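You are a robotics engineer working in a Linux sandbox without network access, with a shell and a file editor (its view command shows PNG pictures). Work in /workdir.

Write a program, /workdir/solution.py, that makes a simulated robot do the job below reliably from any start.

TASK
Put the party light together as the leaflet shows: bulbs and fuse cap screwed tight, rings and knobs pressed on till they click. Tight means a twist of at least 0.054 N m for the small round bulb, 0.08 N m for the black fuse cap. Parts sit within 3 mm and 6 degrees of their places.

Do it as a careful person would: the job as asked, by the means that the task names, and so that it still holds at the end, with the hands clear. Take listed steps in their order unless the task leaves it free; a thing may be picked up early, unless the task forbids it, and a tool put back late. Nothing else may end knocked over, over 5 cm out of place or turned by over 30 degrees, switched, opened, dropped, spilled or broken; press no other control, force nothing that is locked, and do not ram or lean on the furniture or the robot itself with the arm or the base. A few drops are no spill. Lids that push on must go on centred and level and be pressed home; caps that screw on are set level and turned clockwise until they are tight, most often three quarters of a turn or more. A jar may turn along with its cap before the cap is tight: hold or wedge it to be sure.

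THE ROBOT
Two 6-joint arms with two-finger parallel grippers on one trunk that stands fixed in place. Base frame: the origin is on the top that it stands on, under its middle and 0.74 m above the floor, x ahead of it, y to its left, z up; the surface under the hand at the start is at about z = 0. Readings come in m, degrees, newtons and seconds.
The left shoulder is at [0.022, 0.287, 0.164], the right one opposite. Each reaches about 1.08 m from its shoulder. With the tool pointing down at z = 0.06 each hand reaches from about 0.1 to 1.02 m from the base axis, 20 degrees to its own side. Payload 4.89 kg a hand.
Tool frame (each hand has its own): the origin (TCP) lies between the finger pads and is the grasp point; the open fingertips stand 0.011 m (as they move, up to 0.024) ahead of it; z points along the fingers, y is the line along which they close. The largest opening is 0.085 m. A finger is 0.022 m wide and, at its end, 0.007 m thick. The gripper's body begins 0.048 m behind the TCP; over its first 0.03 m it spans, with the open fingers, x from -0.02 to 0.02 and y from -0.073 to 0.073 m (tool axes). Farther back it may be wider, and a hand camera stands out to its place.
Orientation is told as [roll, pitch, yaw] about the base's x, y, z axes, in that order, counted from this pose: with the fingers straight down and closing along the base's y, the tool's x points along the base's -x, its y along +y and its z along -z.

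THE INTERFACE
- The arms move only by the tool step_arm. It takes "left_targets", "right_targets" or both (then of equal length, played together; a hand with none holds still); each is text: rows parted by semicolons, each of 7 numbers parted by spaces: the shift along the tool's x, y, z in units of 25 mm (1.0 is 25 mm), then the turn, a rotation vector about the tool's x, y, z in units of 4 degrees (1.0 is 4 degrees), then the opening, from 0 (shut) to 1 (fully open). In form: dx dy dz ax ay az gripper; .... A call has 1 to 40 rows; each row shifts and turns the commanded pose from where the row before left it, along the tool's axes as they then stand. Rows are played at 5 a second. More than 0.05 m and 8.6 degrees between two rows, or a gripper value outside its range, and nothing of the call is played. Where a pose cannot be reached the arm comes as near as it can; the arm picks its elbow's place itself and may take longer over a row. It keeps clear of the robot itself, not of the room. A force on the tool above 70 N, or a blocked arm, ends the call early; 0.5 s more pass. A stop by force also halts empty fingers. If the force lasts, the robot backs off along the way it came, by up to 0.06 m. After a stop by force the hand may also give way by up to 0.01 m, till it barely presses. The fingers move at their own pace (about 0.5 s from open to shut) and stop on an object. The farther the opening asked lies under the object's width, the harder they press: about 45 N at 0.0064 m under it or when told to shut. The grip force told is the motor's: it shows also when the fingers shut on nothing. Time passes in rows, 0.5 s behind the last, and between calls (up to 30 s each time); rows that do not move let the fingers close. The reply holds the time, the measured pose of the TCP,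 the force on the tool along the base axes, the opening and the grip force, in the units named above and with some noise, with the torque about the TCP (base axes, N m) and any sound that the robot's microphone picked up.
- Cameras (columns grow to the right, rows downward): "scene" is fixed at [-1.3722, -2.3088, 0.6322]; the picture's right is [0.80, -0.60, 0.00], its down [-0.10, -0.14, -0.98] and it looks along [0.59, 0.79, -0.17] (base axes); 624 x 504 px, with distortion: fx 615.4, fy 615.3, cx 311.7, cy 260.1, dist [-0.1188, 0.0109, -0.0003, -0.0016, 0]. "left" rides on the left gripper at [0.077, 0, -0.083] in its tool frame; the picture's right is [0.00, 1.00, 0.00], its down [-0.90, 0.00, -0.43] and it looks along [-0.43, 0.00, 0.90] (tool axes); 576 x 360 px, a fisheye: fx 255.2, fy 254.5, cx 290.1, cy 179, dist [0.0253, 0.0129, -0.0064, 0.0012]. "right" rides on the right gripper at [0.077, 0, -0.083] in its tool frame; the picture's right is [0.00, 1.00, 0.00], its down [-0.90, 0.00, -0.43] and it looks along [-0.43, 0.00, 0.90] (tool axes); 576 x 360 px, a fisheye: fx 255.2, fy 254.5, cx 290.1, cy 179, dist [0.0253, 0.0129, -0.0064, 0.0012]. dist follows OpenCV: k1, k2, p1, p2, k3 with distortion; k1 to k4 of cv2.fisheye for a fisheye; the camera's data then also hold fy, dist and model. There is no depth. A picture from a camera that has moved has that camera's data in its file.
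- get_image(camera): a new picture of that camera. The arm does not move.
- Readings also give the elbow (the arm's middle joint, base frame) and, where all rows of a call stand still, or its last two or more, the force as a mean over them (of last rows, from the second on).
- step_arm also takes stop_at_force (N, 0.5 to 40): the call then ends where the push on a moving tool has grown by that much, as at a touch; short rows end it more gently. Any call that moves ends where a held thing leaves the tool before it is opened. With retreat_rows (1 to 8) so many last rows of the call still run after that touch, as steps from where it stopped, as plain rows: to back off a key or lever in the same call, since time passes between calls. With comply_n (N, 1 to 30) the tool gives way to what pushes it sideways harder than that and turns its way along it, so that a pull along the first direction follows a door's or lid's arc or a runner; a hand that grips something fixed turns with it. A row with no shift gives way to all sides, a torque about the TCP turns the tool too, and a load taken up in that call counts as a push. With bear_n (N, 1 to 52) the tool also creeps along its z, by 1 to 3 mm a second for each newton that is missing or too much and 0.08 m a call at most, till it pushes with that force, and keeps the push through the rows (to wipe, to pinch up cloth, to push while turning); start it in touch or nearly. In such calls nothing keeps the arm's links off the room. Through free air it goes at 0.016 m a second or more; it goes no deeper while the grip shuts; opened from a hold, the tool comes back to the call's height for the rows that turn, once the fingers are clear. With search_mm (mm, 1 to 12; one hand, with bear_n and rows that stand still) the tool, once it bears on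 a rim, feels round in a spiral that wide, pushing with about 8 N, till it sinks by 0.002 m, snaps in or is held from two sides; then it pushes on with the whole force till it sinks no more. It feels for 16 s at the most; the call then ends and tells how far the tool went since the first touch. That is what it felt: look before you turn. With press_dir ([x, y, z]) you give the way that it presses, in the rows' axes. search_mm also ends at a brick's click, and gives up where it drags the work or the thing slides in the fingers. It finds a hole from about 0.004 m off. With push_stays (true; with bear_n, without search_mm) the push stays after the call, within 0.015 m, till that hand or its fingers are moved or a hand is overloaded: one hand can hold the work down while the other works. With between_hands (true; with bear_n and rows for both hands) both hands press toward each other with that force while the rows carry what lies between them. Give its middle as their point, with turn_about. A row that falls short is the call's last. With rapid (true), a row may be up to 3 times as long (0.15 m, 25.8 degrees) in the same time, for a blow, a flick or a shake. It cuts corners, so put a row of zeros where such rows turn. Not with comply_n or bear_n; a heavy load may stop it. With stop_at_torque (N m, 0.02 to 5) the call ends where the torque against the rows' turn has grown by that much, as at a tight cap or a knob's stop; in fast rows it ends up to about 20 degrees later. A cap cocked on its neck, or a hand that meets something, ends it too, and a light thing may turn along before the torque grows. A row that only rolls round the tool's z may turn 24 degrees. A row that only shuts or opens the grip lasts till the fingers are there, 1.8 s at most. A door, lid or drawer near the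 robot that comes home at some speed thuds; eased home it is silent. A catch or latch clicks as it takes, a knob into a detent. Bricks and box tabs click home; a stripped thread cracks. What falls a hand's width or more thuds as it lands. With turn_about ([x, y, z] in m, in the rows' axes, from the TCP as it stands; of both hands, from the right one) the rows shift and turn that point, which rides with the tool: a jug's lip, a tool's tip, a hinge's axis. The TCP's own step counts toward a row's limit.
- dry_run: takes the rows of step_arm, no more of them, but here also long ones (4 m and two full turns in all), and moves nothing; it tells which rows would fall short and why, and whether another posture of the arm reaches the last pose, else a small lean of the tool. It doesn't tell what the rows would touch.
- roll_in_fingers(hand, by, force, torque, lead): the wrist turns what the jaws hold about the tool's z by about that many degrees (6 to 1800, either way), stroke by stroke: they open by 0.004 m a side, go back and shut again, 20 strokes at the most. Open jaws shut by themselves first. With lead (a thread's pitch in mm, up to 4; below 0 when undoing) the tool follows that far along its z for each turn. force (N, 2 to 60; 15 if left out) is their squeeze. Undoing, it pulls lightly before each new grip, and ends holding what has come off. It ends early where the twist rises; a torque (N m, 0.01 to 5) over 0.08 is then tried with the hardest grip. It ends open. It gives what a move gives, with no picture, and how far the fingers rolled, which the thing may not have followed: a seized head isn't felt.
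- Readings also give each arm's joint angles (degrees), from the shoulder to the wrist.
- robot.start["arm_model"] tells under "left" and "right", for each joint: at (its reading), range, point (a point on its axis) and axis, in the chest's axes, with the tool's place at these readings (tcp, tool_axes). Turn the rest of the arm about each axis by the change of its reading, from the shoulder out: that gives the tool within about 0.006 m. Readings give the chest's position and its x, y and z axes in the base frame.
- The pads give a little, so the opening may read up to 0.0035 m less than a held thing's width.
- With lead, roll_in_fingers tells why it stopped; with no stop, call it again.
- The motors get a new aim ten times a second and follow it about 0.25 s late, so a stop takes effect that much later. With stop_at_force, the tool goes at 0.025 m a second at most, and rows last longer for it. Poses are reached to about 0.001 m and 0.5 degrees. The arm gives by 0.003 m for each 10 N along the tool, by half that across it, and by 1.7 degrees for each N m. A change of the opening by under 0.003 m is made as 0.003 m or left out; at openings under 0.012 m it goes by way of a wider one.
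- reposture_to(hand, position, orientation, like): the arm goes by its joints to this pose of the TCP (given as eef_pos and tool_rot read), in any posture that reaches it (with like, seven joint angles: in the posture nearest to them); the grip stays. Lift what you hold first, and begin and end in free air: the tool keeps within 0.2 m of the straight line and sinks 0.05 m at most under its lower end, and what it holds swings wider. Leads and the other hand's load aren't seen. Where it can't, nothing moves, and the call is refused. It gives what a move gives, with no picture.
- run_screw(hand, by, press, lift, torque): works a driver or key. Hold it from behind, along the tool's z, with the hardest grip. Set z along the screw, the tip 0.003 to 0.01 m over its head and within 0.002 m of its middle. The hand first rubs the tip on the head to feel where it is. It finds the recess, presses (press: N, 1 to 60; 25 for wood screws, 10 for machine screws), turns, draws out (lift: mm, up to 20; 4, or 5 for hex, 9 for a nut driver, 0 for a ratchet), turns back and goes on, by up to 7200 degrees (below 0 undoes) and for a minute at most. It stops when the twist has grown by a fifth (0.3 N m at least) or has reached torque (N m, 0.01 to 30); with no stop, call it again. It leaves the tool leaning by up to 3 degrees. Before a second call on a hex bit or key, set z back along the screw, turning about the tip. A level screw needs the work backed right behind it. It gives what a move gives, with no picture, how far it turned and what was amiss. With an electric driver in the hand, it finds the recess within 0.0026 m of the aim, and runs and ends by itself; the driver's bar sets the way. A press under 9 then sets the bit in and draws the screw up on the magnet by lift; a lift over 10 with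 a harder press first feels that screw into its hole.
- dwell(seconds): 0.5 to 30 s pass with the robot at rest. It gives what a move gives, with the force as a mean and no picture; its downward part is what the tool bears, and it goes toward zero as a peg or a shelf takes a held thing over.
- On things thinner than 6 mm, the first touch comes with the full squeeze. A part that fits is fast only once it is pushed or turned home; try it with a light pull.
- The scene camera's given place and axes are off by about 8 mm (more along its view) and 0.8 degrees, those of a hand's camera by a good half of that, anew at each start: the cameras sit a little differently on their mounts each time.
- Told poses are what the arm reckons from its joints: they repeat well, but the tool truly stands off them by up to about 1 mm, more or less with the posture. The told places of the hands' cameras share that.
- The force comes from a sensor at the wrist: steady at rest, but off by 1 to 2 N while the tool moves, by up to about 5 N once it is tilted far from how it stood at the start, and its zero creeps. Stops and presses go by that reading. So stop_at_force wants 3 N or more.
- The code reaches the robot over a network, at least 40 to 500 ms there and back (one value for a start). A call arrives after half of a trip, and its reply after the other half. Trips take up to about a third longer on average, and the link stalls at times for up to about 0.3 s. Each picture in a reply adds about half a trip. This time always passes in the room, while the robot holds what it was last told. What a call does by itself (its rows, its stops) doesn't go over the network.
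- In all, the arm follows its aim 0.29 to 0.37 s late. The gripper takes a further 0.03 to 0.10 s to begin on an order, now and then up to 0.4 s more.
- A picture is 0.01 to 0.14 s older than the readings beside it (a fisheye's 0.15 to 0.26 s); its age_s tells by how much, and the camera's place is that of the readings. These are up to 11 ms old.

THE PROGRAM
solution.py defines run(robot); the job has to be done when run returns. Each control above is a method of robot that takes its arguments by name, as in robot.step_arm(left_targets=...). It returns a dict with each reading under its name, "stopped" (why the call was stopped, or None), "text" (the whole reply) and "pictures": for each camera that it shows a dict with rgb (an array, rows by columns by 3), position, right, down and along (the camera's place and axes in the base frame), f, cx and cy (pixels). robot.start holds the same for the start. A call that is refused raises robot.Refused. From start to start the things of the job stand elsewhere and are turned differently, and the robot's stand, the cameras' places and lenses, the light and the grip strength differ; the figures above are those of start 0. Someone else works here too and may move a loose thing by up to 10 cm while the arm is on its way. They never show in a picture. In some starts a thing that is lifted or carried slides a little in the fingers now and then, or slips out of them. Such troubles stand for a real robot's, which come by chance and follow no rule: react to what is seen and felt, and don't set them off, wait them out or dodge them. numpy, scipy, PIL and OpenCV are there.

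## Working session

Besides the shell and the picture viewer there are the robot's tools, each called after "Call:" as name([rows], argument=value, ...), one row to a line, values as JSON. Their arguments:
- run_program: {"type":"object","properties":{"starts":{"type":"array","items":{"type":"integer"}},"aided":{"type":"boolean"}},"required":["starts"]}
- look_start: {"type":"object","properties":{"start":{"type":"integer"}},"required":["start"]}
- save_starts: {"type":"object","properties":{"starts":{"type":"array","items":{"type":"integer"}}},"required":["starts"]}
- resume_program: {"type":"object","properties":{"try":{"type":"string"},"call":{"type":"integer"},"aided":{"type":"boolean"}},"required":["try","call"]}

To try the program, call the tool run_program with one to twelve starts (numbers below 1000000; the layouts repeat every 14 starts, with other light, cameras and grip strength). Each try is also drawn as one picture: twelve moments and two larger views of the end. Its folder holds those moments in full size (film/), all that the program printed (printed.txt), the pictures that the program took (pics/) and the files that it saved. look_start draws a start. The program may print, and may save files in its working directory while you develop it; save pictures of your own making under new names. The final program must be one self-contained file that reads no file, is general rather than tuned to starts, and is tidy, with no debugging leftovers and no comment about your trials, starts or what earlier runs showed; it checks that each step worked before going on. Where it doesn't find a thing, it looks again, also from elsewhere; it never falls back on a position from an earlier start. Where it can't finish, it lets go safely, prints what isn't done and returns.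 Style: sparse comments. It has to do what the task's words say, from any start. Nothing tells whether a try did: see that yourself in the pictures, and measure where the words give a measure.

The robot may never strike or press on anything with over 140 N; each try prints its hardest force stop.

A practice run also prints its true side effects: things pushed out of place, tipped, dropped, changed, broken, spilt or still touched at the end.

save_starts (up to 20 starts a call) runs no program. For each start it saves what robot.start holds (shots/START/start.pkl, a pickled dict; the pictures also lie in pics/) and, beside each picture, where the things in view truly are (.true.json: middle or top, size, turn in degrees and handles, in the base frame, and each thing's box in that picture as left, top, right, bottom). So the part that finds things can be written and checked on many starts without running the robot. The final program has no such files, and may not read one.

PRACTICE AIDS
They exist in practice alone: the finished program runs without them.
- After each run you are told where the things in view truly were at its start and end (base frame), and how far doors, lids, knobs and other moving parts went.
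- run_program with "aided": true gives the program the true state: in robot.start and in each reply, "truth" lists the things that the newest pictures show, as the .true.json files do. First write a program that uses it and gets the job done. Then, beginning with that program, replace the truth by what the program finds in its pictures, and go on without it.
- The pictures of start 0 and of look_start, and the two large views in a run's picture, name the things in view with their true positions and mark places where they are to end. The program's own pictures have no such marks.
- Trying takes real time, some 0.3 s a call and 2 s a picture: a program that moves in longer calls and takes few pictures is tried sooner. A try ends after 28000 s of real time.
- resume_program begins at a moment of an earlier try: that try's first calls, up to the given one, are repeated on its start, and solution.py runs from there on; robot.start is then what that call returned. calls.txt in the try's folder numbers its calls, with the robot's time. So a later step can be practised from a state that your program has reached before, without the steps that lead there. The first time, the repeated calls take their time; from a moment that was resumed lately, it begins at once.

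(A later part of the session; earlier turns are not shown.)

Call:
run_program(starts=[247,248,249,250,251,252,253,254,255,256,257,258])

```text
start 247: the program ran to its end; ended at 1912 s after 745 calls; force stops 0; side effects: none; picture: runs/055_start247/film.png
truly, at the start (base frame, m): party light case middle [0.305, 0.14, 0.039], turned -90.0 degrees; lamp reflector middle [0.294, 0.515, 0.007], turned -39.0 degrees; red lamp dome middle [0.422, 0.6, 0.026], turned 69.0 degrees; lamp reflector middle [0.428, 0.461, 0.007], turned 104.0 degrees; yellow lamp dome middle [0.333, 0.408, 0.026], turned -70.0 degrees; lamp reflector middle [0.112, 0.232, 0.007], turned -29.0 degrees; green lamp dome middle [0.131, 0.578, 0.026], turned -80.0 degrees; lamp reflector middle [0.17, 0.385, 0.007], turned 73.0 degrees; blue lamp dome middle [0.442, 0.277, 0.026], turned 95.0 degrees; cartridge fuse middle [0.216, -0.309, 0.021], turned -91.0 degrees; small round bulb middle [0.096, 0.153, 0.01], turned 177.0 degrees; chrome dome ring middle [0.585, -0.135, 0.007], turned 73.0 degrees; small round bulb middle [0.335, -0.27, 0.01], turned 148.0 degrees; chrome dome ring middle [0.452, -0.129, 0.007], turned -122.0 degrees; small round bulb middle [0.071, 0.093, 0.01], turned -23.0 degrees; chrome dome ring middle [0.328, -0.125, 0.007], turned -154.0 degrees
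truly, at the end (base frame, m): party light case middle [0.305, 0.14, 0.039], turned -90.0 degrees; red lamp dome middle [0.332, 0.272, 0.09], turned 85.0 degrees; yellow lamp dome middle [0.332, 0.184, 0.09], turned -117.0 degrees; green lamp dome middle [0.332, 0.096, 0.09], turned 178.0 degrees; blue lamp dome middle [0.332, 0.009, 0.09], turned 64.0 degrees; chrome dome ring middle [0.332, 0.272, 0.065], turned 119.0 degrees; chrome dome ring middle [0.331, 0.096, 0.065], turned 178.0 degrees; chrome dome ring middle [0.331, 0.008, 0.065], turned -140.0 degrees; chrome dome ring middle [0.332, 0.184, 0.065], turned -68.0 degrees; cream control knob middle [0.259, 0.272, 0.069], turned 129.0 degrees; cream control knob middle [0.259, 0.2, 0.069], turned -106.0 degrees; black fuse cap middle [0.258, 0.008, 0.084], turned -111.0 degrees

start 248: the program ran to its end; ended at 1941 s after 773 calls; force stops 0; side effects: none; picture: runs/055_start248/film.png
truly, at the start (base frame, m): party light case middle [0.316, 0.11, 0.039], turned -91.0 degrees; lamp reflector middle [0.072, 0.207, 0.007], turned -97.0 degrees; red lamp dome middle [0.23, 0.464, 0.026], turned 47.0 degrees; lamp reflector middle [0.219, 0.363, 0.007], turned -112.0 degrees; lamp reflector middle [0.337, 0.363, 0.007], turned 70.0 degrees; green lamp dome middle [0.411, 0.504, 0.026], turned 60.0 degrees; lamp reflector middle [0.239, 0.537, 0.007], turned 86.0 degrees; blue lamp dome middle [0.461, 0.118, 0.026], turned -40.0 degrees; small round bulb middle [0.289, -0.27, 0.01], turned 80.0 degrees; chrome dome ring middle [0.146, 0.12, 0.007], turned -91.0 degrees; small round bulb middle [0.315, -0.362, 0.01], turned 43.0 degrees; chrome dome ring middle [0.52,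 -0.177, 0.007], turned 11.0 degrees; chrome dome ring middle [0.308, -0.146, 0.007], turned 100.0 degrees; small round bulb middle [0.115, -0.038, 0.01], turned 110.0 degrees; chrome dome ring middle [0.428, -0.142, 0.007], turned 132.0 degrees; cream control knob middle [0.383, -0.372, 0.009], turned 169.0 degrees
truly, at the end (base frame, m): party light case middle [0.316, 0.11, 0.039], turned -91.0 degrees; red lamp dome middle [0.347, 0.241, 0.09], turned 77.0 degrees; yellow lamp dome middle [0.345, 0.152, 0.09], turned 64.0 degrees; green lamp dome middle [0.343, 0.065, 0.09], turned 0.0 degrees; blue lamp dome middle [0.341, -0.023, 0.09], turned -57.0 degrees; cartridge fuse middle [0.267, -0.021, 0.074], turned 92.0 degrees; chrome dome ring middle [0.344, 0.153, 0.065], turned -2.0 degrees; chrome dome ring middle [0.346, 0.241, 0.065], turned 56.0 degrees; chrome dome ring middle [0.34, -0.023, 0.065], turned 100.0 degrees; chrome dome ring middle [0.342, 0.065, 0.065], turned 87.0 degrees; cream control knob middle [0.273, 0.243, 0.069], turned -176.0 degrees; cream control knob middle [0.272, 0.171, 0.069], turned -92.0 degrees; black fuse cap middle [0.267, -0.021, 0.084], turned 78.0 degrees; insulating tape middle [0.6, -0.44, 0.01], turned -90.0 degrees

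start 249: the program ran to its end; ended at 1783 s after 702 calls; force stops 0; side effects: none; picture: runs/055_start249/film.png
truly, at the start (base frame, m): party light case middle [0.305, 0.04, 0.039], turned -90.0 degrees; lamp reflector middle [0.46, 0.058, 0.007], turned -103.0 degrees; red lamp dome middle [0.324, 0.492, 0.026], turned 80.0 degrees; yellow lamp dome middle [0.408, 0.344, 0.026], turned 171.0 degrees; lamp reflector middle [0.207, 0.485, 0.007], turned 9.0 degrees; green lamp dome middle [0.458, 0.153, 0.026], turned -120.0 degrees; lamp reflector middle [0.451, 0.257, 0.007], turned 102.0 degrees; blue lamp dome middle [0.14, 0.273, 0.026], turned 43.0 degrees; cartridge fuse middle [0.218, -0.381, 0.021], turned -88.0 degrees; small round bulb middle [0.501, -0.336, 0.01], turned 10.0 degrees; chrome dome ring middle [0.146, 0.006, 0.007], turned -127.0 degrees; small round bulb middle [0.391, -0.331, 0.01], turned 52.0 degrees; chrome dome ring middle [0.305, -0.227, 0.007], turned -54.0 degrees; small round bulb middle [0.497, -0.4, 0.01], turned -56.0 degrees; chrome dome ring middle [0.406, -0.235, 0.007], turned 151.0 degrees; small round bulb middle [0.408, -0.516, 0.01], turned 144.0 degrees
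truly, at the end (base frame, m): party light case middle [0.305, 0.04, 0.039], turned -90.0 degrees; red lamp dome middle [0.333, 0.172, 0.09], turned 80.0 degrees; yellow lamp dome middle [0.333, 0.084, 0.09], turned 141.0 degrees; green lamp dome middle [0.332, -0.004, 0.09], turned 165.0 degrees; blue lamp dome middle [0.332, -0.092, 0.09], turned -93.0 degrees; cartridge fuse middle [0.258, -0.092, 0.074], turned 17.0 degrees; chrome dome ring middle [0.333, 0.172, 0.065], turned -53.0 degrees; chrome dome ring middle [0.331, -0.092, 0.065], turned -39.0 degrees; chrome dome ring middle [0.332, -0.004, 0.065], turned 106.0 degrees; chrome dome ring middle [0.332, 0.084, 0.065], turned 106.0 degrees; cream control knob middle [0.26, 0.172, 0.069], turned 106.0 degrees; cream control knob middle [0.259, 0.1, 0.069], turned 85.0 degrees; black fuse cap middle [0.258, -0.092, 0.084], turned 141.0 degrees; insulating tape middle [0.6, -0.49, 0.01], turned -90.0 degrees; dish soap middle [0.65, -0.38, 0.113], turned -102.0 degrees

start 250: the program ran to its end; ended at 1703 s after 787 calls; force stops 0; side effects: none; picture: runs/055_start250/film.png
truly, at the start (base frame, m): party light case middle [0.296, 0.047, 0.039], turned -91.0 degrees; lamp reflector middle [0.339, 0.361, 0.007], turned 163.0 degrees; red lamp dome middle [0.273, 0.451, 0.026], turned -89.0 degrees; lamp reflector middle [0.085, 0.304, 0.007], turned -158.0 degrees; yellow lamp dome middle [0.468, 0.208, 0.026], turned -92.0 degrees; lamp reflector middle [0.193, 0.397, 0.007], turned 155.0 degrees; green lamp dome middle [0.174, 0.52, 0.026], turned 137.0 degrees; lamp reflector middle [0.154, 0.09, 0.007], turned -84.0 degrees; blue lamp dome middle [0.431, 0.468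, 0.026], turned 11.0 degrees; cartridge fuse middle [0.223, -0.395, 0.021], turned -91.0 degrees; small round bulb middle [0.452, -0.008, 0.01], turned 88.0 degrees; chrome dome ring middle [0.361, -0.25, 0.007], turned -17.0 degrees; small round bulb middle [0.53, -0.326, 0.01], turned 5.0 degrees; chrome dome ring middle [0.448, -0.512, 0.007], turned -101.0 degrees; small round bulb middle [0.118, 0.026, 0.01], turned 14.0 degrees; chrome dome ring middle [0.496, -0.234, 0.007], turned 139.0 degrees
truly, at the end (base frame, m): party light case middle [0.296, 0.047, 0.039], turned -91.0 degrees; red lamp dome middle [0.327, 0.178, 0.09], turned -59.0 degrees; yellow lamp dome middle [0.324, 0.09, 0.09], turned -61.0 degrees; green lamp dome middle [0.323, 0.003, 0.09], turned 31.0 degrees; blue lamp dome middle [0.321, -0.085, 0.09], turned -63.0 degrees; chrome dome ring middle [0.324, 0.09, 0.065], turned 13.0 degrees; chrome dome ring middle [0.326, 0.178, 0.065], turned -11.0 degrees; chrome dome ring middle [0.32, -0.086, 0.065], turned 154.0 degrees; chrome dome ring middle [0.322, 0.002, 0.065], turned 144.0 degrees; cream control knob middle [0.252, 0.108, 0.069], turned 3.0 degrees; cream control knob middle [0.253, 0.18, 0.069], turned -57.0 degrees; black fuse cap middle [0.247, -0.084, 0.084], turned 63.0 degrees; wire basket middle [0.6, 0.48, 0.075], turned -86.0 degrees

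start 251: the program ran to its end; ended at 1685 s after 701 calls; force stops 0; side effects: none; picture: runs/055_start251/film.png
truly, at the start (base frame, m): party light case middle [0.305, 0.14, 0.039], turned -90.0 degrees; lamp reflector middle [0.294, 0.393, 0.007], turned -156.0 degrees; red lamp dome middle [0.149, 0.256, 0.026], turned 106.0 degrees; lamp reflector middle [0.176, 0.167, 0.007], turned -56.0 degrees; yellow lamp dome middle [0.372, 0.56, 0.026], turned 19.0 degrees; lamp reflector middle [0.131, 0.561, 0.007], turned -155.0 degrees; green lamp dome middle [0.305, 0.643, 0.026], turned -94.0 degrees; lamp reflector middle [0.388, 0.452, 0.007], turned 78.0 degrees; blue lamp dome middle [0.408, 0.372, 0.026], turned 150.0 degrees; cartridge fuse middle [0.278, -0.311, 0.021], turned -80.0 degrees; small round bulb middle [0.126, -0.192, 0.01], turned -142.0 degrees; chrome dome ring middle [0.519, -0.279, 0.007], turned -25.0 degrees; small round bulb middle [0.06, -0.099, 0.01], turned -72.0 degrees; chrome dome ring middle [0.377, -0.172, 0.007], turned -84.0 degrees; small round bulb middle [0.145, -0.039, 0.01], turned 135.0 degrees; chrome dome ring middle [0.149, 0.071, 0.007], turned -132.0 degrees
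truly, at the end (base frame, m): party light case middle [0.305, 0.14, 0.039], turned -90.0 degrees; red lamp dome middle [0.333, 0.272, 0.09], turned 105.0 degrees; yellow lamp dome middle [0.333, 0.183, 0.09], turned 3.0 degrees; green lamp dome middle [0.333, 0.096, 0.09], turned 117.0 degrees; blue lamp dome middle [0.332, 0.008, 0.09], turned -178.0 degrees; chrome dome ring middle [0.333, 0.272, 0.065], turned 34.0 degrees; chrome dome ring middle [0.332, 0.184, 0.065], turned -54.0 degrees; chrome dome ring middle [0.332, 0.008, 0.065], turned -117.0 degrees; chrome dome ring middle [0.332, 0.096, 0.065], turned 123.0 degrees; cream control knob middle [0.26, 0.272, 0.069], turned 165.0 degrees; cream control knob middle [0.259, 0.2, 0.069], turned 19.0 degrees; black fuse cap middle [0.259, 0.008, 0.084], turned -177.0 degrees; wire basket middle [0.6, 0.58, 0.075], turned -86.0 degrees

start 252: the program ran to its end; ended at 1798 s after 786 calls; force stops 0; side effects: none; picture: runs/055_start252/film.png
truly, at the start (base frame, m): party light case middle [0.353, -0.007, 0.039], turned -91.0 degrees; lamp reflector middle [0.296, 0.43, 0.007], turned -86.0 degrees; red lamp dome middle [0.013, 0.198, 0.026], turned -86.0 degrees; lamp reflector middle [0.151, 0.114, 0.007], turned 126.0 degrees; yellow lamp dome middle [0.398, 0.278, 0.026], turned -11.0 degrees; lamp reflector middle [0.222, 0.222, 0.007], turned -121.0 degrees; green lamp dome middle [0.193, 0.348, 0.026], turned -37.0 degrees; lamp reflector middle [0.348, 0.359, 0.007], turned 133.0 degrees; blue lamp dome middle [0.311, 0.266, 0.026], turned 170.0 degrees; cartridge fuse middle [0.228, -0.436, 0.021], turned -90.0 degrees; small round bulb middle [0.218, -0.045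, 0.01], turned -107.0 degrees; chrome dome ring middle [0.162, 0.036, 0.007], turned -94.0 degrees; small round bulb middle [0.348, -0.246, 0.01], turned -153.0 degrees; small round bulb middle [0.145, -0.526, 0.01], turned 56.0 degrees; chrome dome ring middle [0.358, -0.503, 0.007], turned -81.0 degrees; small round bulb middle [0.157, -0.326, 0.01], turned 144.0 degrees
truly, at the end (base frame, m): party light case middle [0.353, -0.007, 0.039], turned -92.0 degrees; red lamp dome middle [0.384, 0.124, 0.09], turned -117.0 degrees; yellow lamp dome middle [0.382, 0.036, 0.09], turned 19.0 degrees; green lamp dome middle [0.38, -0.052, 0.09], turned -97.0 degrees; blue lamp dome middle [0.377, -0.139, 0.09], turned 124.0 degrees; cartridge fuse middle [0.304, -0.137, 0.074], turned 105.0 degrees; chrome dome ring middle [0.382, 0.037, 0.065], turned -109.0 degrees; chrome dome ring middle [0.379, -0.051, 0.065], turned -120.0 degrees; chrome dome ring middle [0.384, 0.125, 0.065], turned 10.0 degrees; chrome dome ring middle [0.377, -0.139, 0.065], turned -148.0 degrees; cream control knob middle [0.311, 0.127, 0.069], turned -172.0 degrees; cream control knob middle [0.309, 0.055, 0.069], turned -35.0 degrees; black fuse cap middle [0.304, -0.137, 0.084], turned -118.0 degrees; insulating tape middle [0.6, -0.54, 0.01], turned -90.0 degrees; wire basket middle [0.6, 0.43, 0.075], turned -86.0 degrees; dish soap middle [0.65, -0.43, 0.113], turned -102.0 degrees

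start 253: the program ran to its end; ended at 1740 s after 751 calls; force stops 0; side effects: none; picture: runs/055_start253/film.png
truly, at the start (base frame, m): party light case middle [0.229, 0.139, 0.039], turned 1.0 degrees; lamp reflector middle [0.4, 0.588, 0.007], turned -132.0 degrees; red lamp dome middle [0.317, 0.35, 0.026], turned 106.0 degrees; lamp reflector middle [0.269, 0.494, 0.007], turned -24.0 degrees; yellow lamp dome middle [0.309, 0.646, 0.026], turned -16.0 degrees; lamp reflector middle [0.191, 0.386, 0.007], turned -3.0 degrees; green lamp dome middle [0.211, 0.565, 0.026], turned 100.0 degrees; lamp reflector middle [0.122, 0.314, 0.007], turned 150.0 degrees; blue lamp dome middle [0.403, 0.355, 0.026], turned -87.0 degrees; cartridge fuse middle [0.163, -0.259, 0.021], turned -94.0 degrees; small round bulb middle [0.406, -0.138, 0.01], turned 171.0 degrees; chrome dome ring middle [0.563, -0.234, 0.007], turned 164.0 degrees; small round bulb middle [0.413, -0.01, 0.01], turned -160.0 degrees; chrome dome ring middle [0.298, -0.33, 0.007], turned 1.0 degrees; small round bulb middle [0.592, -0.153, 0.01], turned 76.0 degrees; chrome dome ring middle [0.303, -0.073, 0.007], turned -164.0 degrees
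truly, at the end (base frame, m): party light case middle [0.229, 0.14, 0.039], turned 0.0 degrees; red lamp dome middle [0.098, 0.167, 0.09], turned -164.0 degrees; yellow lamp dome middle [0.186, 0.167, 0.09], turned 44.0 degrees; green lamp dome middle [0.273, 0.167, 0.09], turned -76.0 degrees; blue lamp dome middle [0.361, 0.168, 0.09], turned -132.0 degrees; chrome dome ring middle [0.185, 0.167, 0.065], turned -77.0 degrees; chrome dome ring middle [0.273, 0.167, 0.065], turned 0.0 degrees; chrome dome ring middle [0.361, 0.168, 0.065], turned -149.0 degrees; chrome dome ring middle [0.097, 0.166, 0.065], turned -140.0 degrees; cream control knob middle [0.098, 0.093, 0.069], turned -61.0 degrees; black fuse cap middle [0.362, 0.095, 0.084], turned -79.0 degrees; insulating tape middle [0.6, -0.39, 0.01], turned -90.0 degrees

start 254: the program ran to its end; ended at 1607 s after 719 calls; force stops 0; side effects: none; picture: runs/055_start254/film.png
truly, at the start (base frame, m): party light case middle [0.301, -0.058, 0.039], turned -89.0 degrees; lamp reflector middle [0.423, 0.404, 0.007], turned 143.0 degrees; red lamp dome middle [0.125, 0.229, 0.026], turned -58.0 degrees; lamp reflector middle [0.226, 0.237, 0.007], turned 55.0 degrees; yellow lamp dome middle [0.415, 0.266, 0.026], turned 65.0 degrees; lamp reflector middle [0.422, -0.01, 0.007], turned -8.0 degrees; green lamp dome middle [0.129, -0.014, 0.026], turned 174.0 degrees; lamp reflector middle [0.11, 0.074, 0.007], turned -20.0 degrees; blue lamp dome middle [0.261, 0.377, 0.026], turned -11.0 degrees; cartridge fuse middle [0.215, -0.478, 0.021], turned -87.0 degrees; small round bulb middle [0.419, -0.316, 0.01], turned 69.0 degrees; chrome dome ring middle [0.132, -0.567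, 0.007], turned -52.0 degrees; small round bulb middle [0.352, -0.287, 0.01], turned 146.0 degrees; chrome dome ring middle [0.341, -0.381, 0.007], turned 12.0 degrees; small round bulb middle [0.56, -0.327, 0.01], turned -130.0 degrees; chrome dome ring middle [0.473, -0.556, 0.007], turned -178.0 degrees
truly, at the end (base frame, m): party light case middle [0.301, -0.058, 0.039], turned -89.0 degrees; lamp reflector middle [0.329, -0.189, 0.071], turned 68.0 degrees; red lamp dome middle [0.327, 0.074, 0.09], turned -58.0 degrees; yellow lamp dome middle [0.328, -0.014, 0.09], turned 95.0 degrees; green lamp dome middle [0.329, -0.101, 0.09], turned 114.0 degrees; blue lamp dome middle [0.33, -0.189, 0.09], turned -133.0 degrees; cartridge fuse middle [0.256, -0.191, 0.074], turned 17.0 degrees; chrome dome ring middle [0.327, -0.014, 0.065], turned 113.0 degrees; chrome dome ring middle [0.329, -0.19, 0.065], turned 44.0 degrees; small round bulb middle [0.329, -0.19, 0.085], turned 49.0 degrees; chrome dome ring middle [0.326, 0.074, 0.065], turned -14.0 degrees; chrome dome ring middle [0.328, -0.102, 0.065], turned -19.0 degrees; cream control knob middle [0.253, 0.073, 0.069], turned 179.0 degrees; cream control knob middle [0.254, 0.001, 0.069], turned -59.0 degrees; black fuse cap middle [0.256, -0.191, 0.084], turned 11.0 degrees; insulating tape middle [0.6, -0.59, 0.01], turned -90.0 degrees

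start 255: the program ran to its end; ended at 1675 s after 717 calls; force stops 0; side effects: none; picture: runs/055_start255/film.png
truly, at the start (base frame, m): party light case middle [0.328, 0.051, 0.039], turned -90.0 degrees; lamp reflector middle [0.235, 0.463, 0.007], turned -43.0 degrees; red lamp dome middle [0.178, 0.338, 0.026], turned 72.0 degrees; lamp reflector middle [0.144, 0.145, 0.007], turned 175.0 degrees; yellow lamp dome middle [0.35, 0.446, 0.026], turned -107.0 degrees; green lamp dome middle [0.056, 0.115, 0.026], turned -14.0 degrees; lamp reflector middle [0.291, 0.34, 0.007], turned -75.0 degrees; blue lamp dome middle [0.425, 0.315, 0.026], turned -101.0 degrees; cartridge fuse middle [0.218, -0.403, 0.021], turned -89.0 degrees; small round bulb middle [0.12, -0.065, 0.01], turned 77.0 degrees; chrome dome ring middle [0.446, -0.302, 0.007], turned -125.0 degrees; small round bulb middle [0.211, 0.155, 0.01], turned -37.0 degrees; chrome dome ring middle [0.271, -0.496, 0.007], turned -67.0 degrees; small round bulb middle [0.195, 0.04, 0.01], turned 108.0 degrees; chrome dome ring middle [0.389, -0.199, 0.007], turned -176.0 degrees; chrome dome ring middle [0.084, -0.181, 0.007], turned -89.0 degrees
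truly, at the end (base frame, m): party light case middle [0.327, 0.051, 0.039], turned -90.0 degrees; red lamp dome middle [0.355, 0.183, 0.09], turned 28.0 degrees; yellow lamp dome middle [0.355, 0.095, 0.09], turned -105.0 degrees; green lamp dome middle [0.355, 0.007, 0.09], turned -44.0 degrees; blue lamp dome middle [0.355, -0.08, 0.09], turned -160.0 degrees; chrome dome ring middle [0.354, 0.095, 0.065], turned -95.0 degrees; chrome dome ring middle [0.354, 0.007, 0.065], turned -97.0 degrees; chrome dome ring middle [0.354, 0.183, 0.065], turned -161.0 degrees; chrome dome ring middle [0.355, -0.081, 0.065], turned -45.0 degrees; cream control knob middle [0.281, 0.183, 0.069], turned -114.0 degrees; cream control knob middle [0.281, 0.111, 0.069], turned 174.0 degrees; black fuse cap middle [0.282, -0.081, 0.084], turned -51.0 degrees; wire basket middle [0.6, 0.48, 0.075], turned -86.0 degrees; insulating tape middle [0.6, -0.49, 0.01], turned -90.0 degrees; dish soap middle [0.65, -0.38, 0.113], turned -102.0 degrees; bulb block middle [0.216, -0.303, 0.008], turned -89.0 degrees

start 256: the program ran to its end; ended at 1866 s after 728 calls; force stops 0; side effects: none; picture: runs/055_start256/film.png
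truly, at the start (base frame, m): party light case middle [0.305, 0.14, 0.039], turned -90.0 degrees; lamp reflector middle [0.179, 0.659, 0.007], turned -177.0 degrees; red lamp dome middle [0.422, 0.569, 0.026], turned 158.0 degrees; lamp reflector middle [0.16, 0.253, 0.007], turned -108.0 degrees; yellow lamp dome middle [0.307, 0.681, 0.026], turned 94.0 degrees; lamp reflector middle [0.26, 0.395, 0.007], turned -19.0 degrees; green lamp dome middle [0.226, 0.511, 0.026], turned 91.0 degrees; lamp reflector middle [0.441, 0.318, 0.007], turned 7.0 degrees; blue lamp dome middle [0.328, 0.491, 0.026], turned -57.0 degrees; cartridge fuse middle [0.255, -0.292, 0.021], turned -83.0 degrees; small round bulb middle [0.434, 0.144, 0.01], turned -138.0 degrees; chrome dome ring middle [0.357, -0.181, 0.007], turned 58.0 degrees; small round bulb middle [0.434, -0.066, 0.01], turned 115.0 degrees; chrome dome ring middle [0.121, -0.015, 0.007], turned 160.0 degrees; small round bulb middle [0.226, -0.366, 0.01], turned 120.0 degrees; chrome dome ring middle [0.476, -0.248, 0.007], turned -34.0 degrees
truly, at the end (base frame, m): party light case middle [0.305, 0.14, 0.039], turned -90.0 degrees; red lamp dome middle [0.333, 0.271, 0.09], turned 172.0 degrees; yellow lamp dome middle [0.333, 0.184, 0.09], turned 3.0 degrees; green lamp dome middle [0.332, 0.096, 0.09], turned 1.0 degrees; blue lamp dome middle [0.332, 0.008, 0.09], turned -147.0 degrees; chrome dome ring middle [0.333, 0.272, 0.065], turned 102.0 degrees; chrome dome ring middle [0.331, 0.008, 0.065], turned 145.0 degrees; chrome dome ring middle [0.332, 0.184, 0.065], turned 12.0 degrees; chrome dome ring middle [0.332, 0.096, 0.065], turned 167.0 degrees; cream control knob middle [0.259, 0.2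, 0.069], turned -18.0 degrees; cream control knob middle [0.26, 0.272, 0.069], turned 48.0 degrees; black fuse cap middle [0.258, 0.008, 0.084], turned 170.0 degrees; insulating tape middle [0.6, -0.39, 0.01], turned -90.0 degrees

start 257: the program ran to its end; ended at 1693 s after 697 calls; force stops 0; side effects: none; picture: runs/055_start257/film.png
truly, at the start (base frame, m): party light case middle [0.28, 0.13, 0.039], turned -90.0 degrees; lamp reflector middle [0.437, 0.265, 0.007], turned -152.0 degrees; red lamp dome middle [0.198, 0.539, 0.026], turned -125.0 degrees; lamp reflector middle [0.147, 0.317, 0.007], turned -18.0 degrees; yellow lamp dome middle [0.339, 0.424, 0.026], turned -147.0 degrees; lamp reflector middle [0.305, 0.557, 0.007], turned 101.0 degrees; green lamp dome middle [0.415, 0.666, 0.026], turned -145.0 degrees; lamp reflector middle [0.246, 0.66, 0.007], turned 172.0 degrees; blue lamp dome middle [0.426, 0.438, 0.026], turned 172.0 degrees; cartridge fuse middle [0.228, -0.33, 0.021], turned -94.0 degrees; small round bulb middle [0.356, -0.336, 0.01], turned -93.0 degrees; chrome dome ring middle [0.121, -0.098, 0.007], turned 103.0 degrees; small round bulb middle [0.086, -0.007, 0.01], turned 113.0 degrees; chrome dome ring middle [0.346, -0.133, 0.007], turned -102.0 degrees; small round bulb middle [0.432, -0.31, 0.01], turned -114.0 degrees; chrome dome ring middle [0.095, 0.079, 0.007], turned -169.0 degrees
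truly, at the end (base frame, m): party light case middle [0.279, 0.13, 0.039], turned -90.0 degrees; red lamp dome middle [0.307, 0.261, 0.09], turned -124.0 degrees; yellow lamp dome middle [0.306, 0.174, 0.09], turned -178.0 degrees; green lamp dome middle [0.306, 0.086, 0.09], turned 124.0 degrees; blue lamp dome middle [0.305, -0.002, 0.09], turned 97.0 degrees; chrome dome ring middle [0.306, 0.262, 0.065], turned 103.0 degrees; chrome dome ring middle [0.306, 0.174, 0.065], turned -87.0 degrees; chrome dome ring middle [0.305, -0.002, 0.065], turned -154.0 degrees; chrome dome ring middle [0.306, 0.086, 0.065], turned 103.0 degrees; cream control knob middle [0.233, 0.19, 0.069], turned -139.0 degrees; cream control knob middle [0.233, 0.262, 0.069], turned -177.0 degrees; black fuse cap middle [0.232, -0.002, 0.084], turned 18.0 degrees; wire basket middle [0.6, 0.58, 0.075], turned -86.0 degrees

start 258: the program ran to its end; ended at 1945 s after 829 calls; force stops 0; side effects: none; picture: runs/055_start258/film.png
truly, at the start (base frame, m): party light case middle [0.305, 0.14, 0.039], turned -90.0 degrees; lamp reflector middle [0.18, 0.184, 0.007], turned -155.0 degrees; red lamp dome middle [0.357, 0.407, 0.026], turned -106.0 degrees; lamp reflector middle [0.068, 0.305, 0.007], turned -91.0 degrees; yellow lamp dome middle [0.425, 0.506, 0.026], turned 27.0 degrees; lamp reflector middle [0.177, 0.109, 0.007], turned -65.0 degrees; green lamp dome middle [0.185, 0.508, 0.026], turned 95.0 degrees; lamp reflector middle [0.177, 0.423, 0.007], turned -144.0 degrees; blue lamp dome middle [0.326, 0.582, 0.026], turned 12.0 degrees; cartridge fuse middle [0.244, -0.279, 0.021], turned -104.0 degrees; small round bulb middle [0.178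, 0.033, 0.01], turned -45.0 degrees; chrome dome ring middle [0.447, 0.082, 0.007], turned 114.0 degrees; small round bulb middle [0.374, -0.155, 0.01], turned -108.0 degrees; chrome dome ring middle [0.383, -0.225, 0.007], turned -79.0 degrees; small round bulb middle [0.473, -0.207, 0.01], turned 135.0 degrees; chrome dome ring middle [0.444, -0.123, 0.007], turned 15.0 degrees
truly, at the end (base frame, m): party light case middle [0.305, 0.141, 0.039], turned -90.0 degrees; red lamp dome middle [0.333, 0.272, 0.09], turned -93.0 degrees; yellow lamp dome middle [0.333, 0.184, 0.09], turned 26.0 degrees; green lamp dome middle [0.332, 0.097, 0.09], turned 5.0 degrees; blue lamp dome middle [0.332, 0.009, 0.09], turned -93.0 degrees; chrome dome ring middle [0.332, 0.184, 0.065], turned 129.0 degrees; chrome dome ring middle [0.333, 0.272, 0.065], turned -39.0 degrees; chrome dome ring middle [0.331, 0.008, 0.065], turned 45.0 degrees; chrome dome ring middle [0.332, 0.096, 0.065], turned -54.0 degrees; cream control knob middle [0.26, 0.273, 0.069], turned 35.0 degrees; cream control knob middle [0.259, 0.201, 0.069], turned -96.0 degrees; black fuse cap middle [0.258, 0.009, 0.084], turned -12.0 degrees
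```

```bash
cd /workdir; cmp solution.py tmp/final4.py && echo same; python3 - <<'EOF'
import glob, cv2, numpy as np
ims=[]
for s in range(247,259):
    d=f'runs/055_start{s}'
    f=sorted(p for p in glob.glob(d+'/pics/*.png'))
    last=max(f,key=lambda p:int(p.split('/')[-1].split('_')[0]))
    im=cv2.resize(cv2.imread(last),(432,270)); cv2.putText(im,str(s),(5,20),0,0.7,(0,255,255),2); ims.append(im)
    calls=open(d+'/calls.txt').read()
    print(s, 'rolls', calls.count('roll_in_fingers'), 'printed', repr(open(d+'/printed.txt').read()[:80]))
cv2.imwrite('tmp/ends55.png', np.vstack([np.hstack(ims[i:i+3]) for i in range(0,12,3)]))
EOF
```

```text
same
247 rolls 10 printed ''
248 rolls 10 printed ''
249 rolls 10 printed ''
250 rolls 10 printed ''
251 rolls 10 printed ''
252 rolls 9 printed ''
253 rolls 9 printed ''
254 rolls 10 printed ''
255 rolls 9 printed ''
256 rolls 10 printed ''
257 rolls 9 printed ''
258 rolls 9 printed ''
```

View /workdir/tmp/ends55.png

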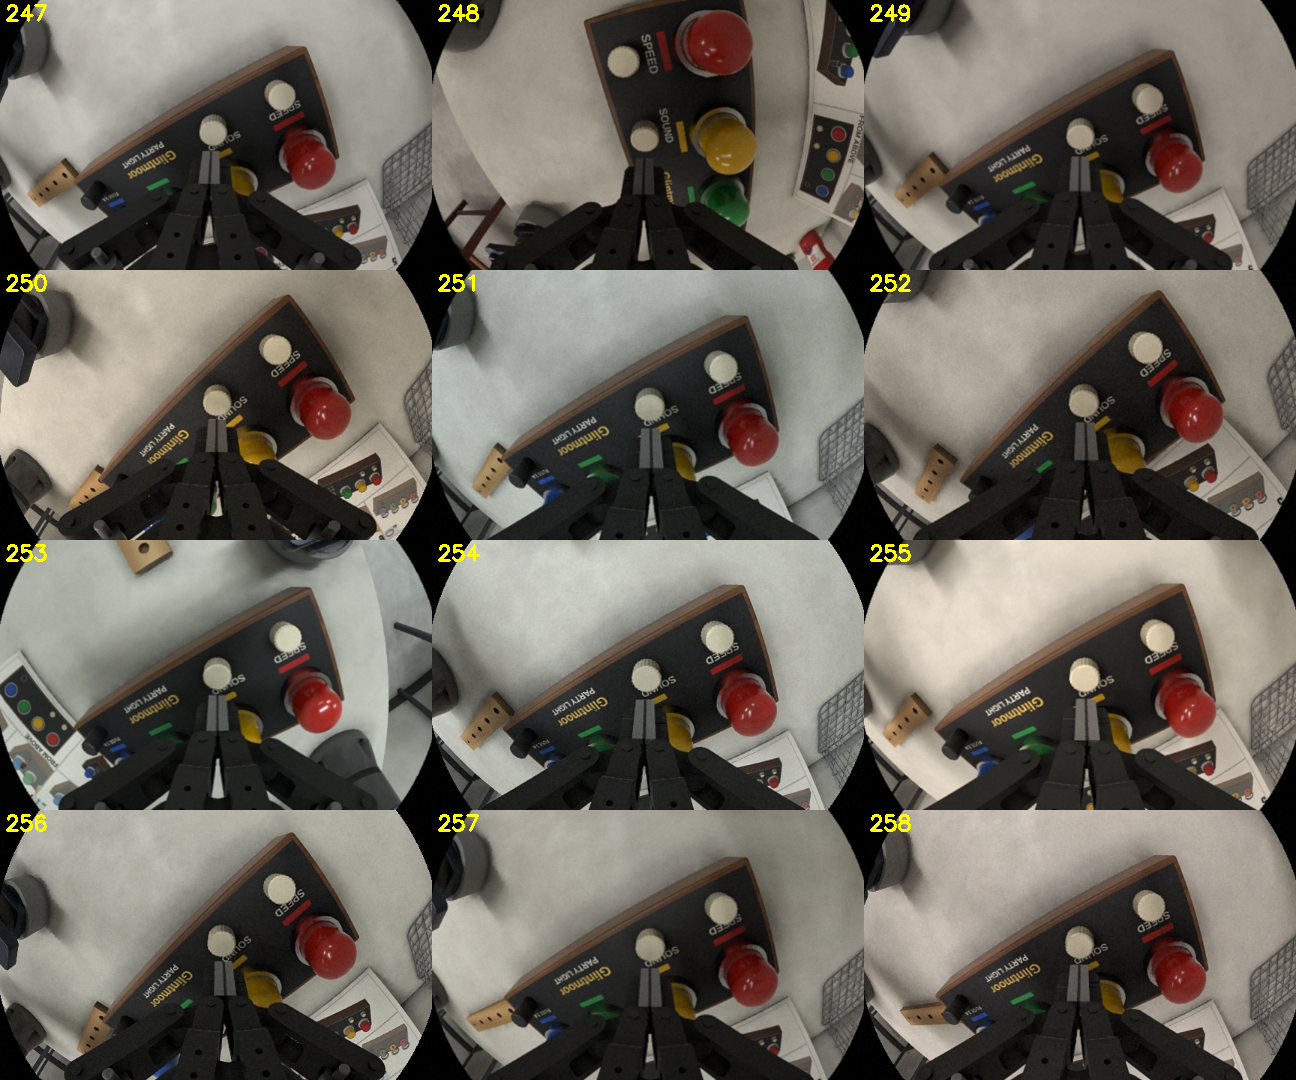

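View /workdir/runs/055_start253/film.png

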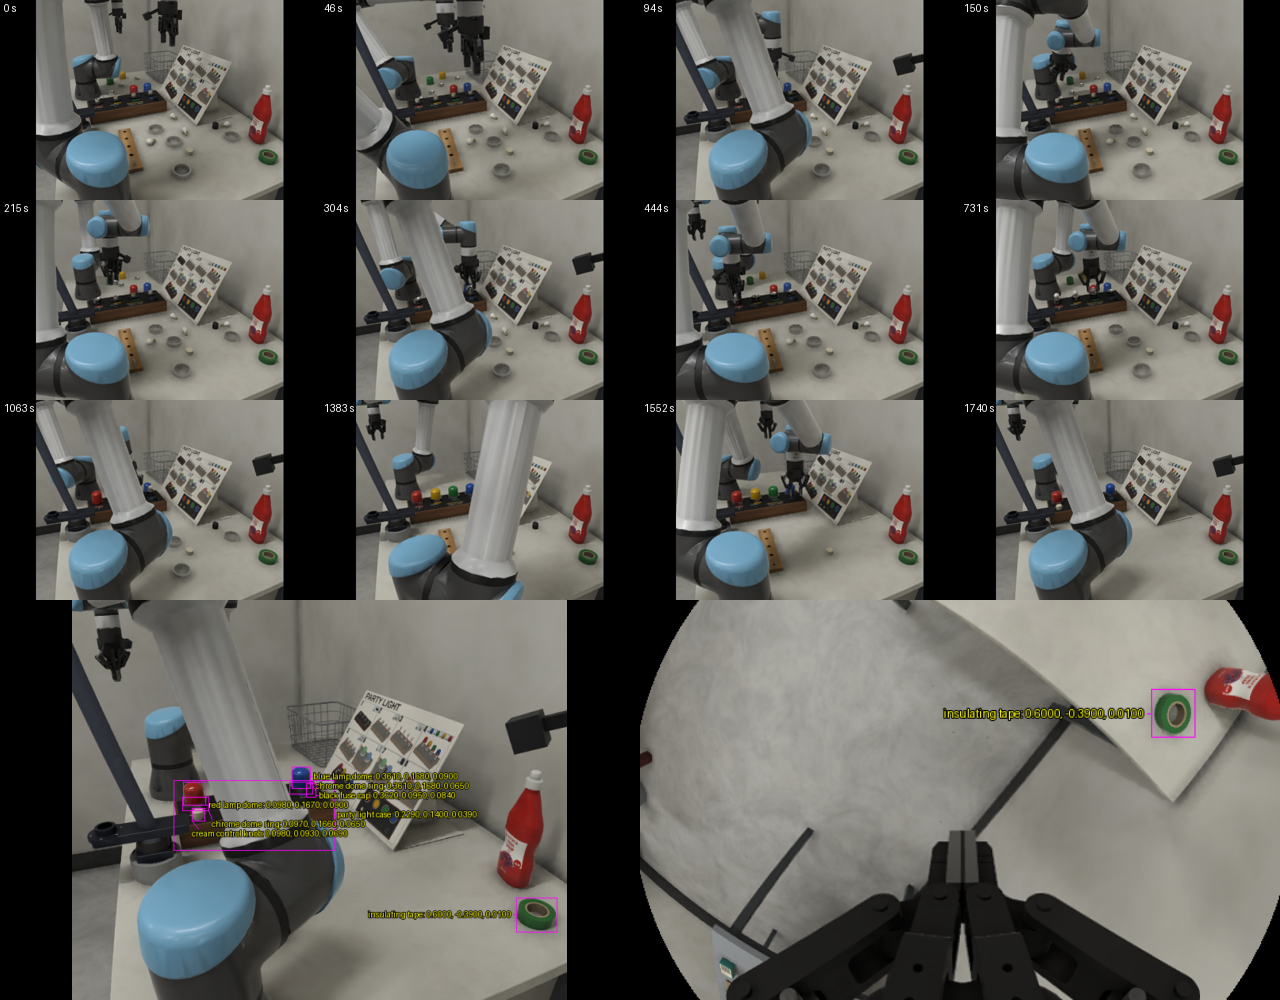

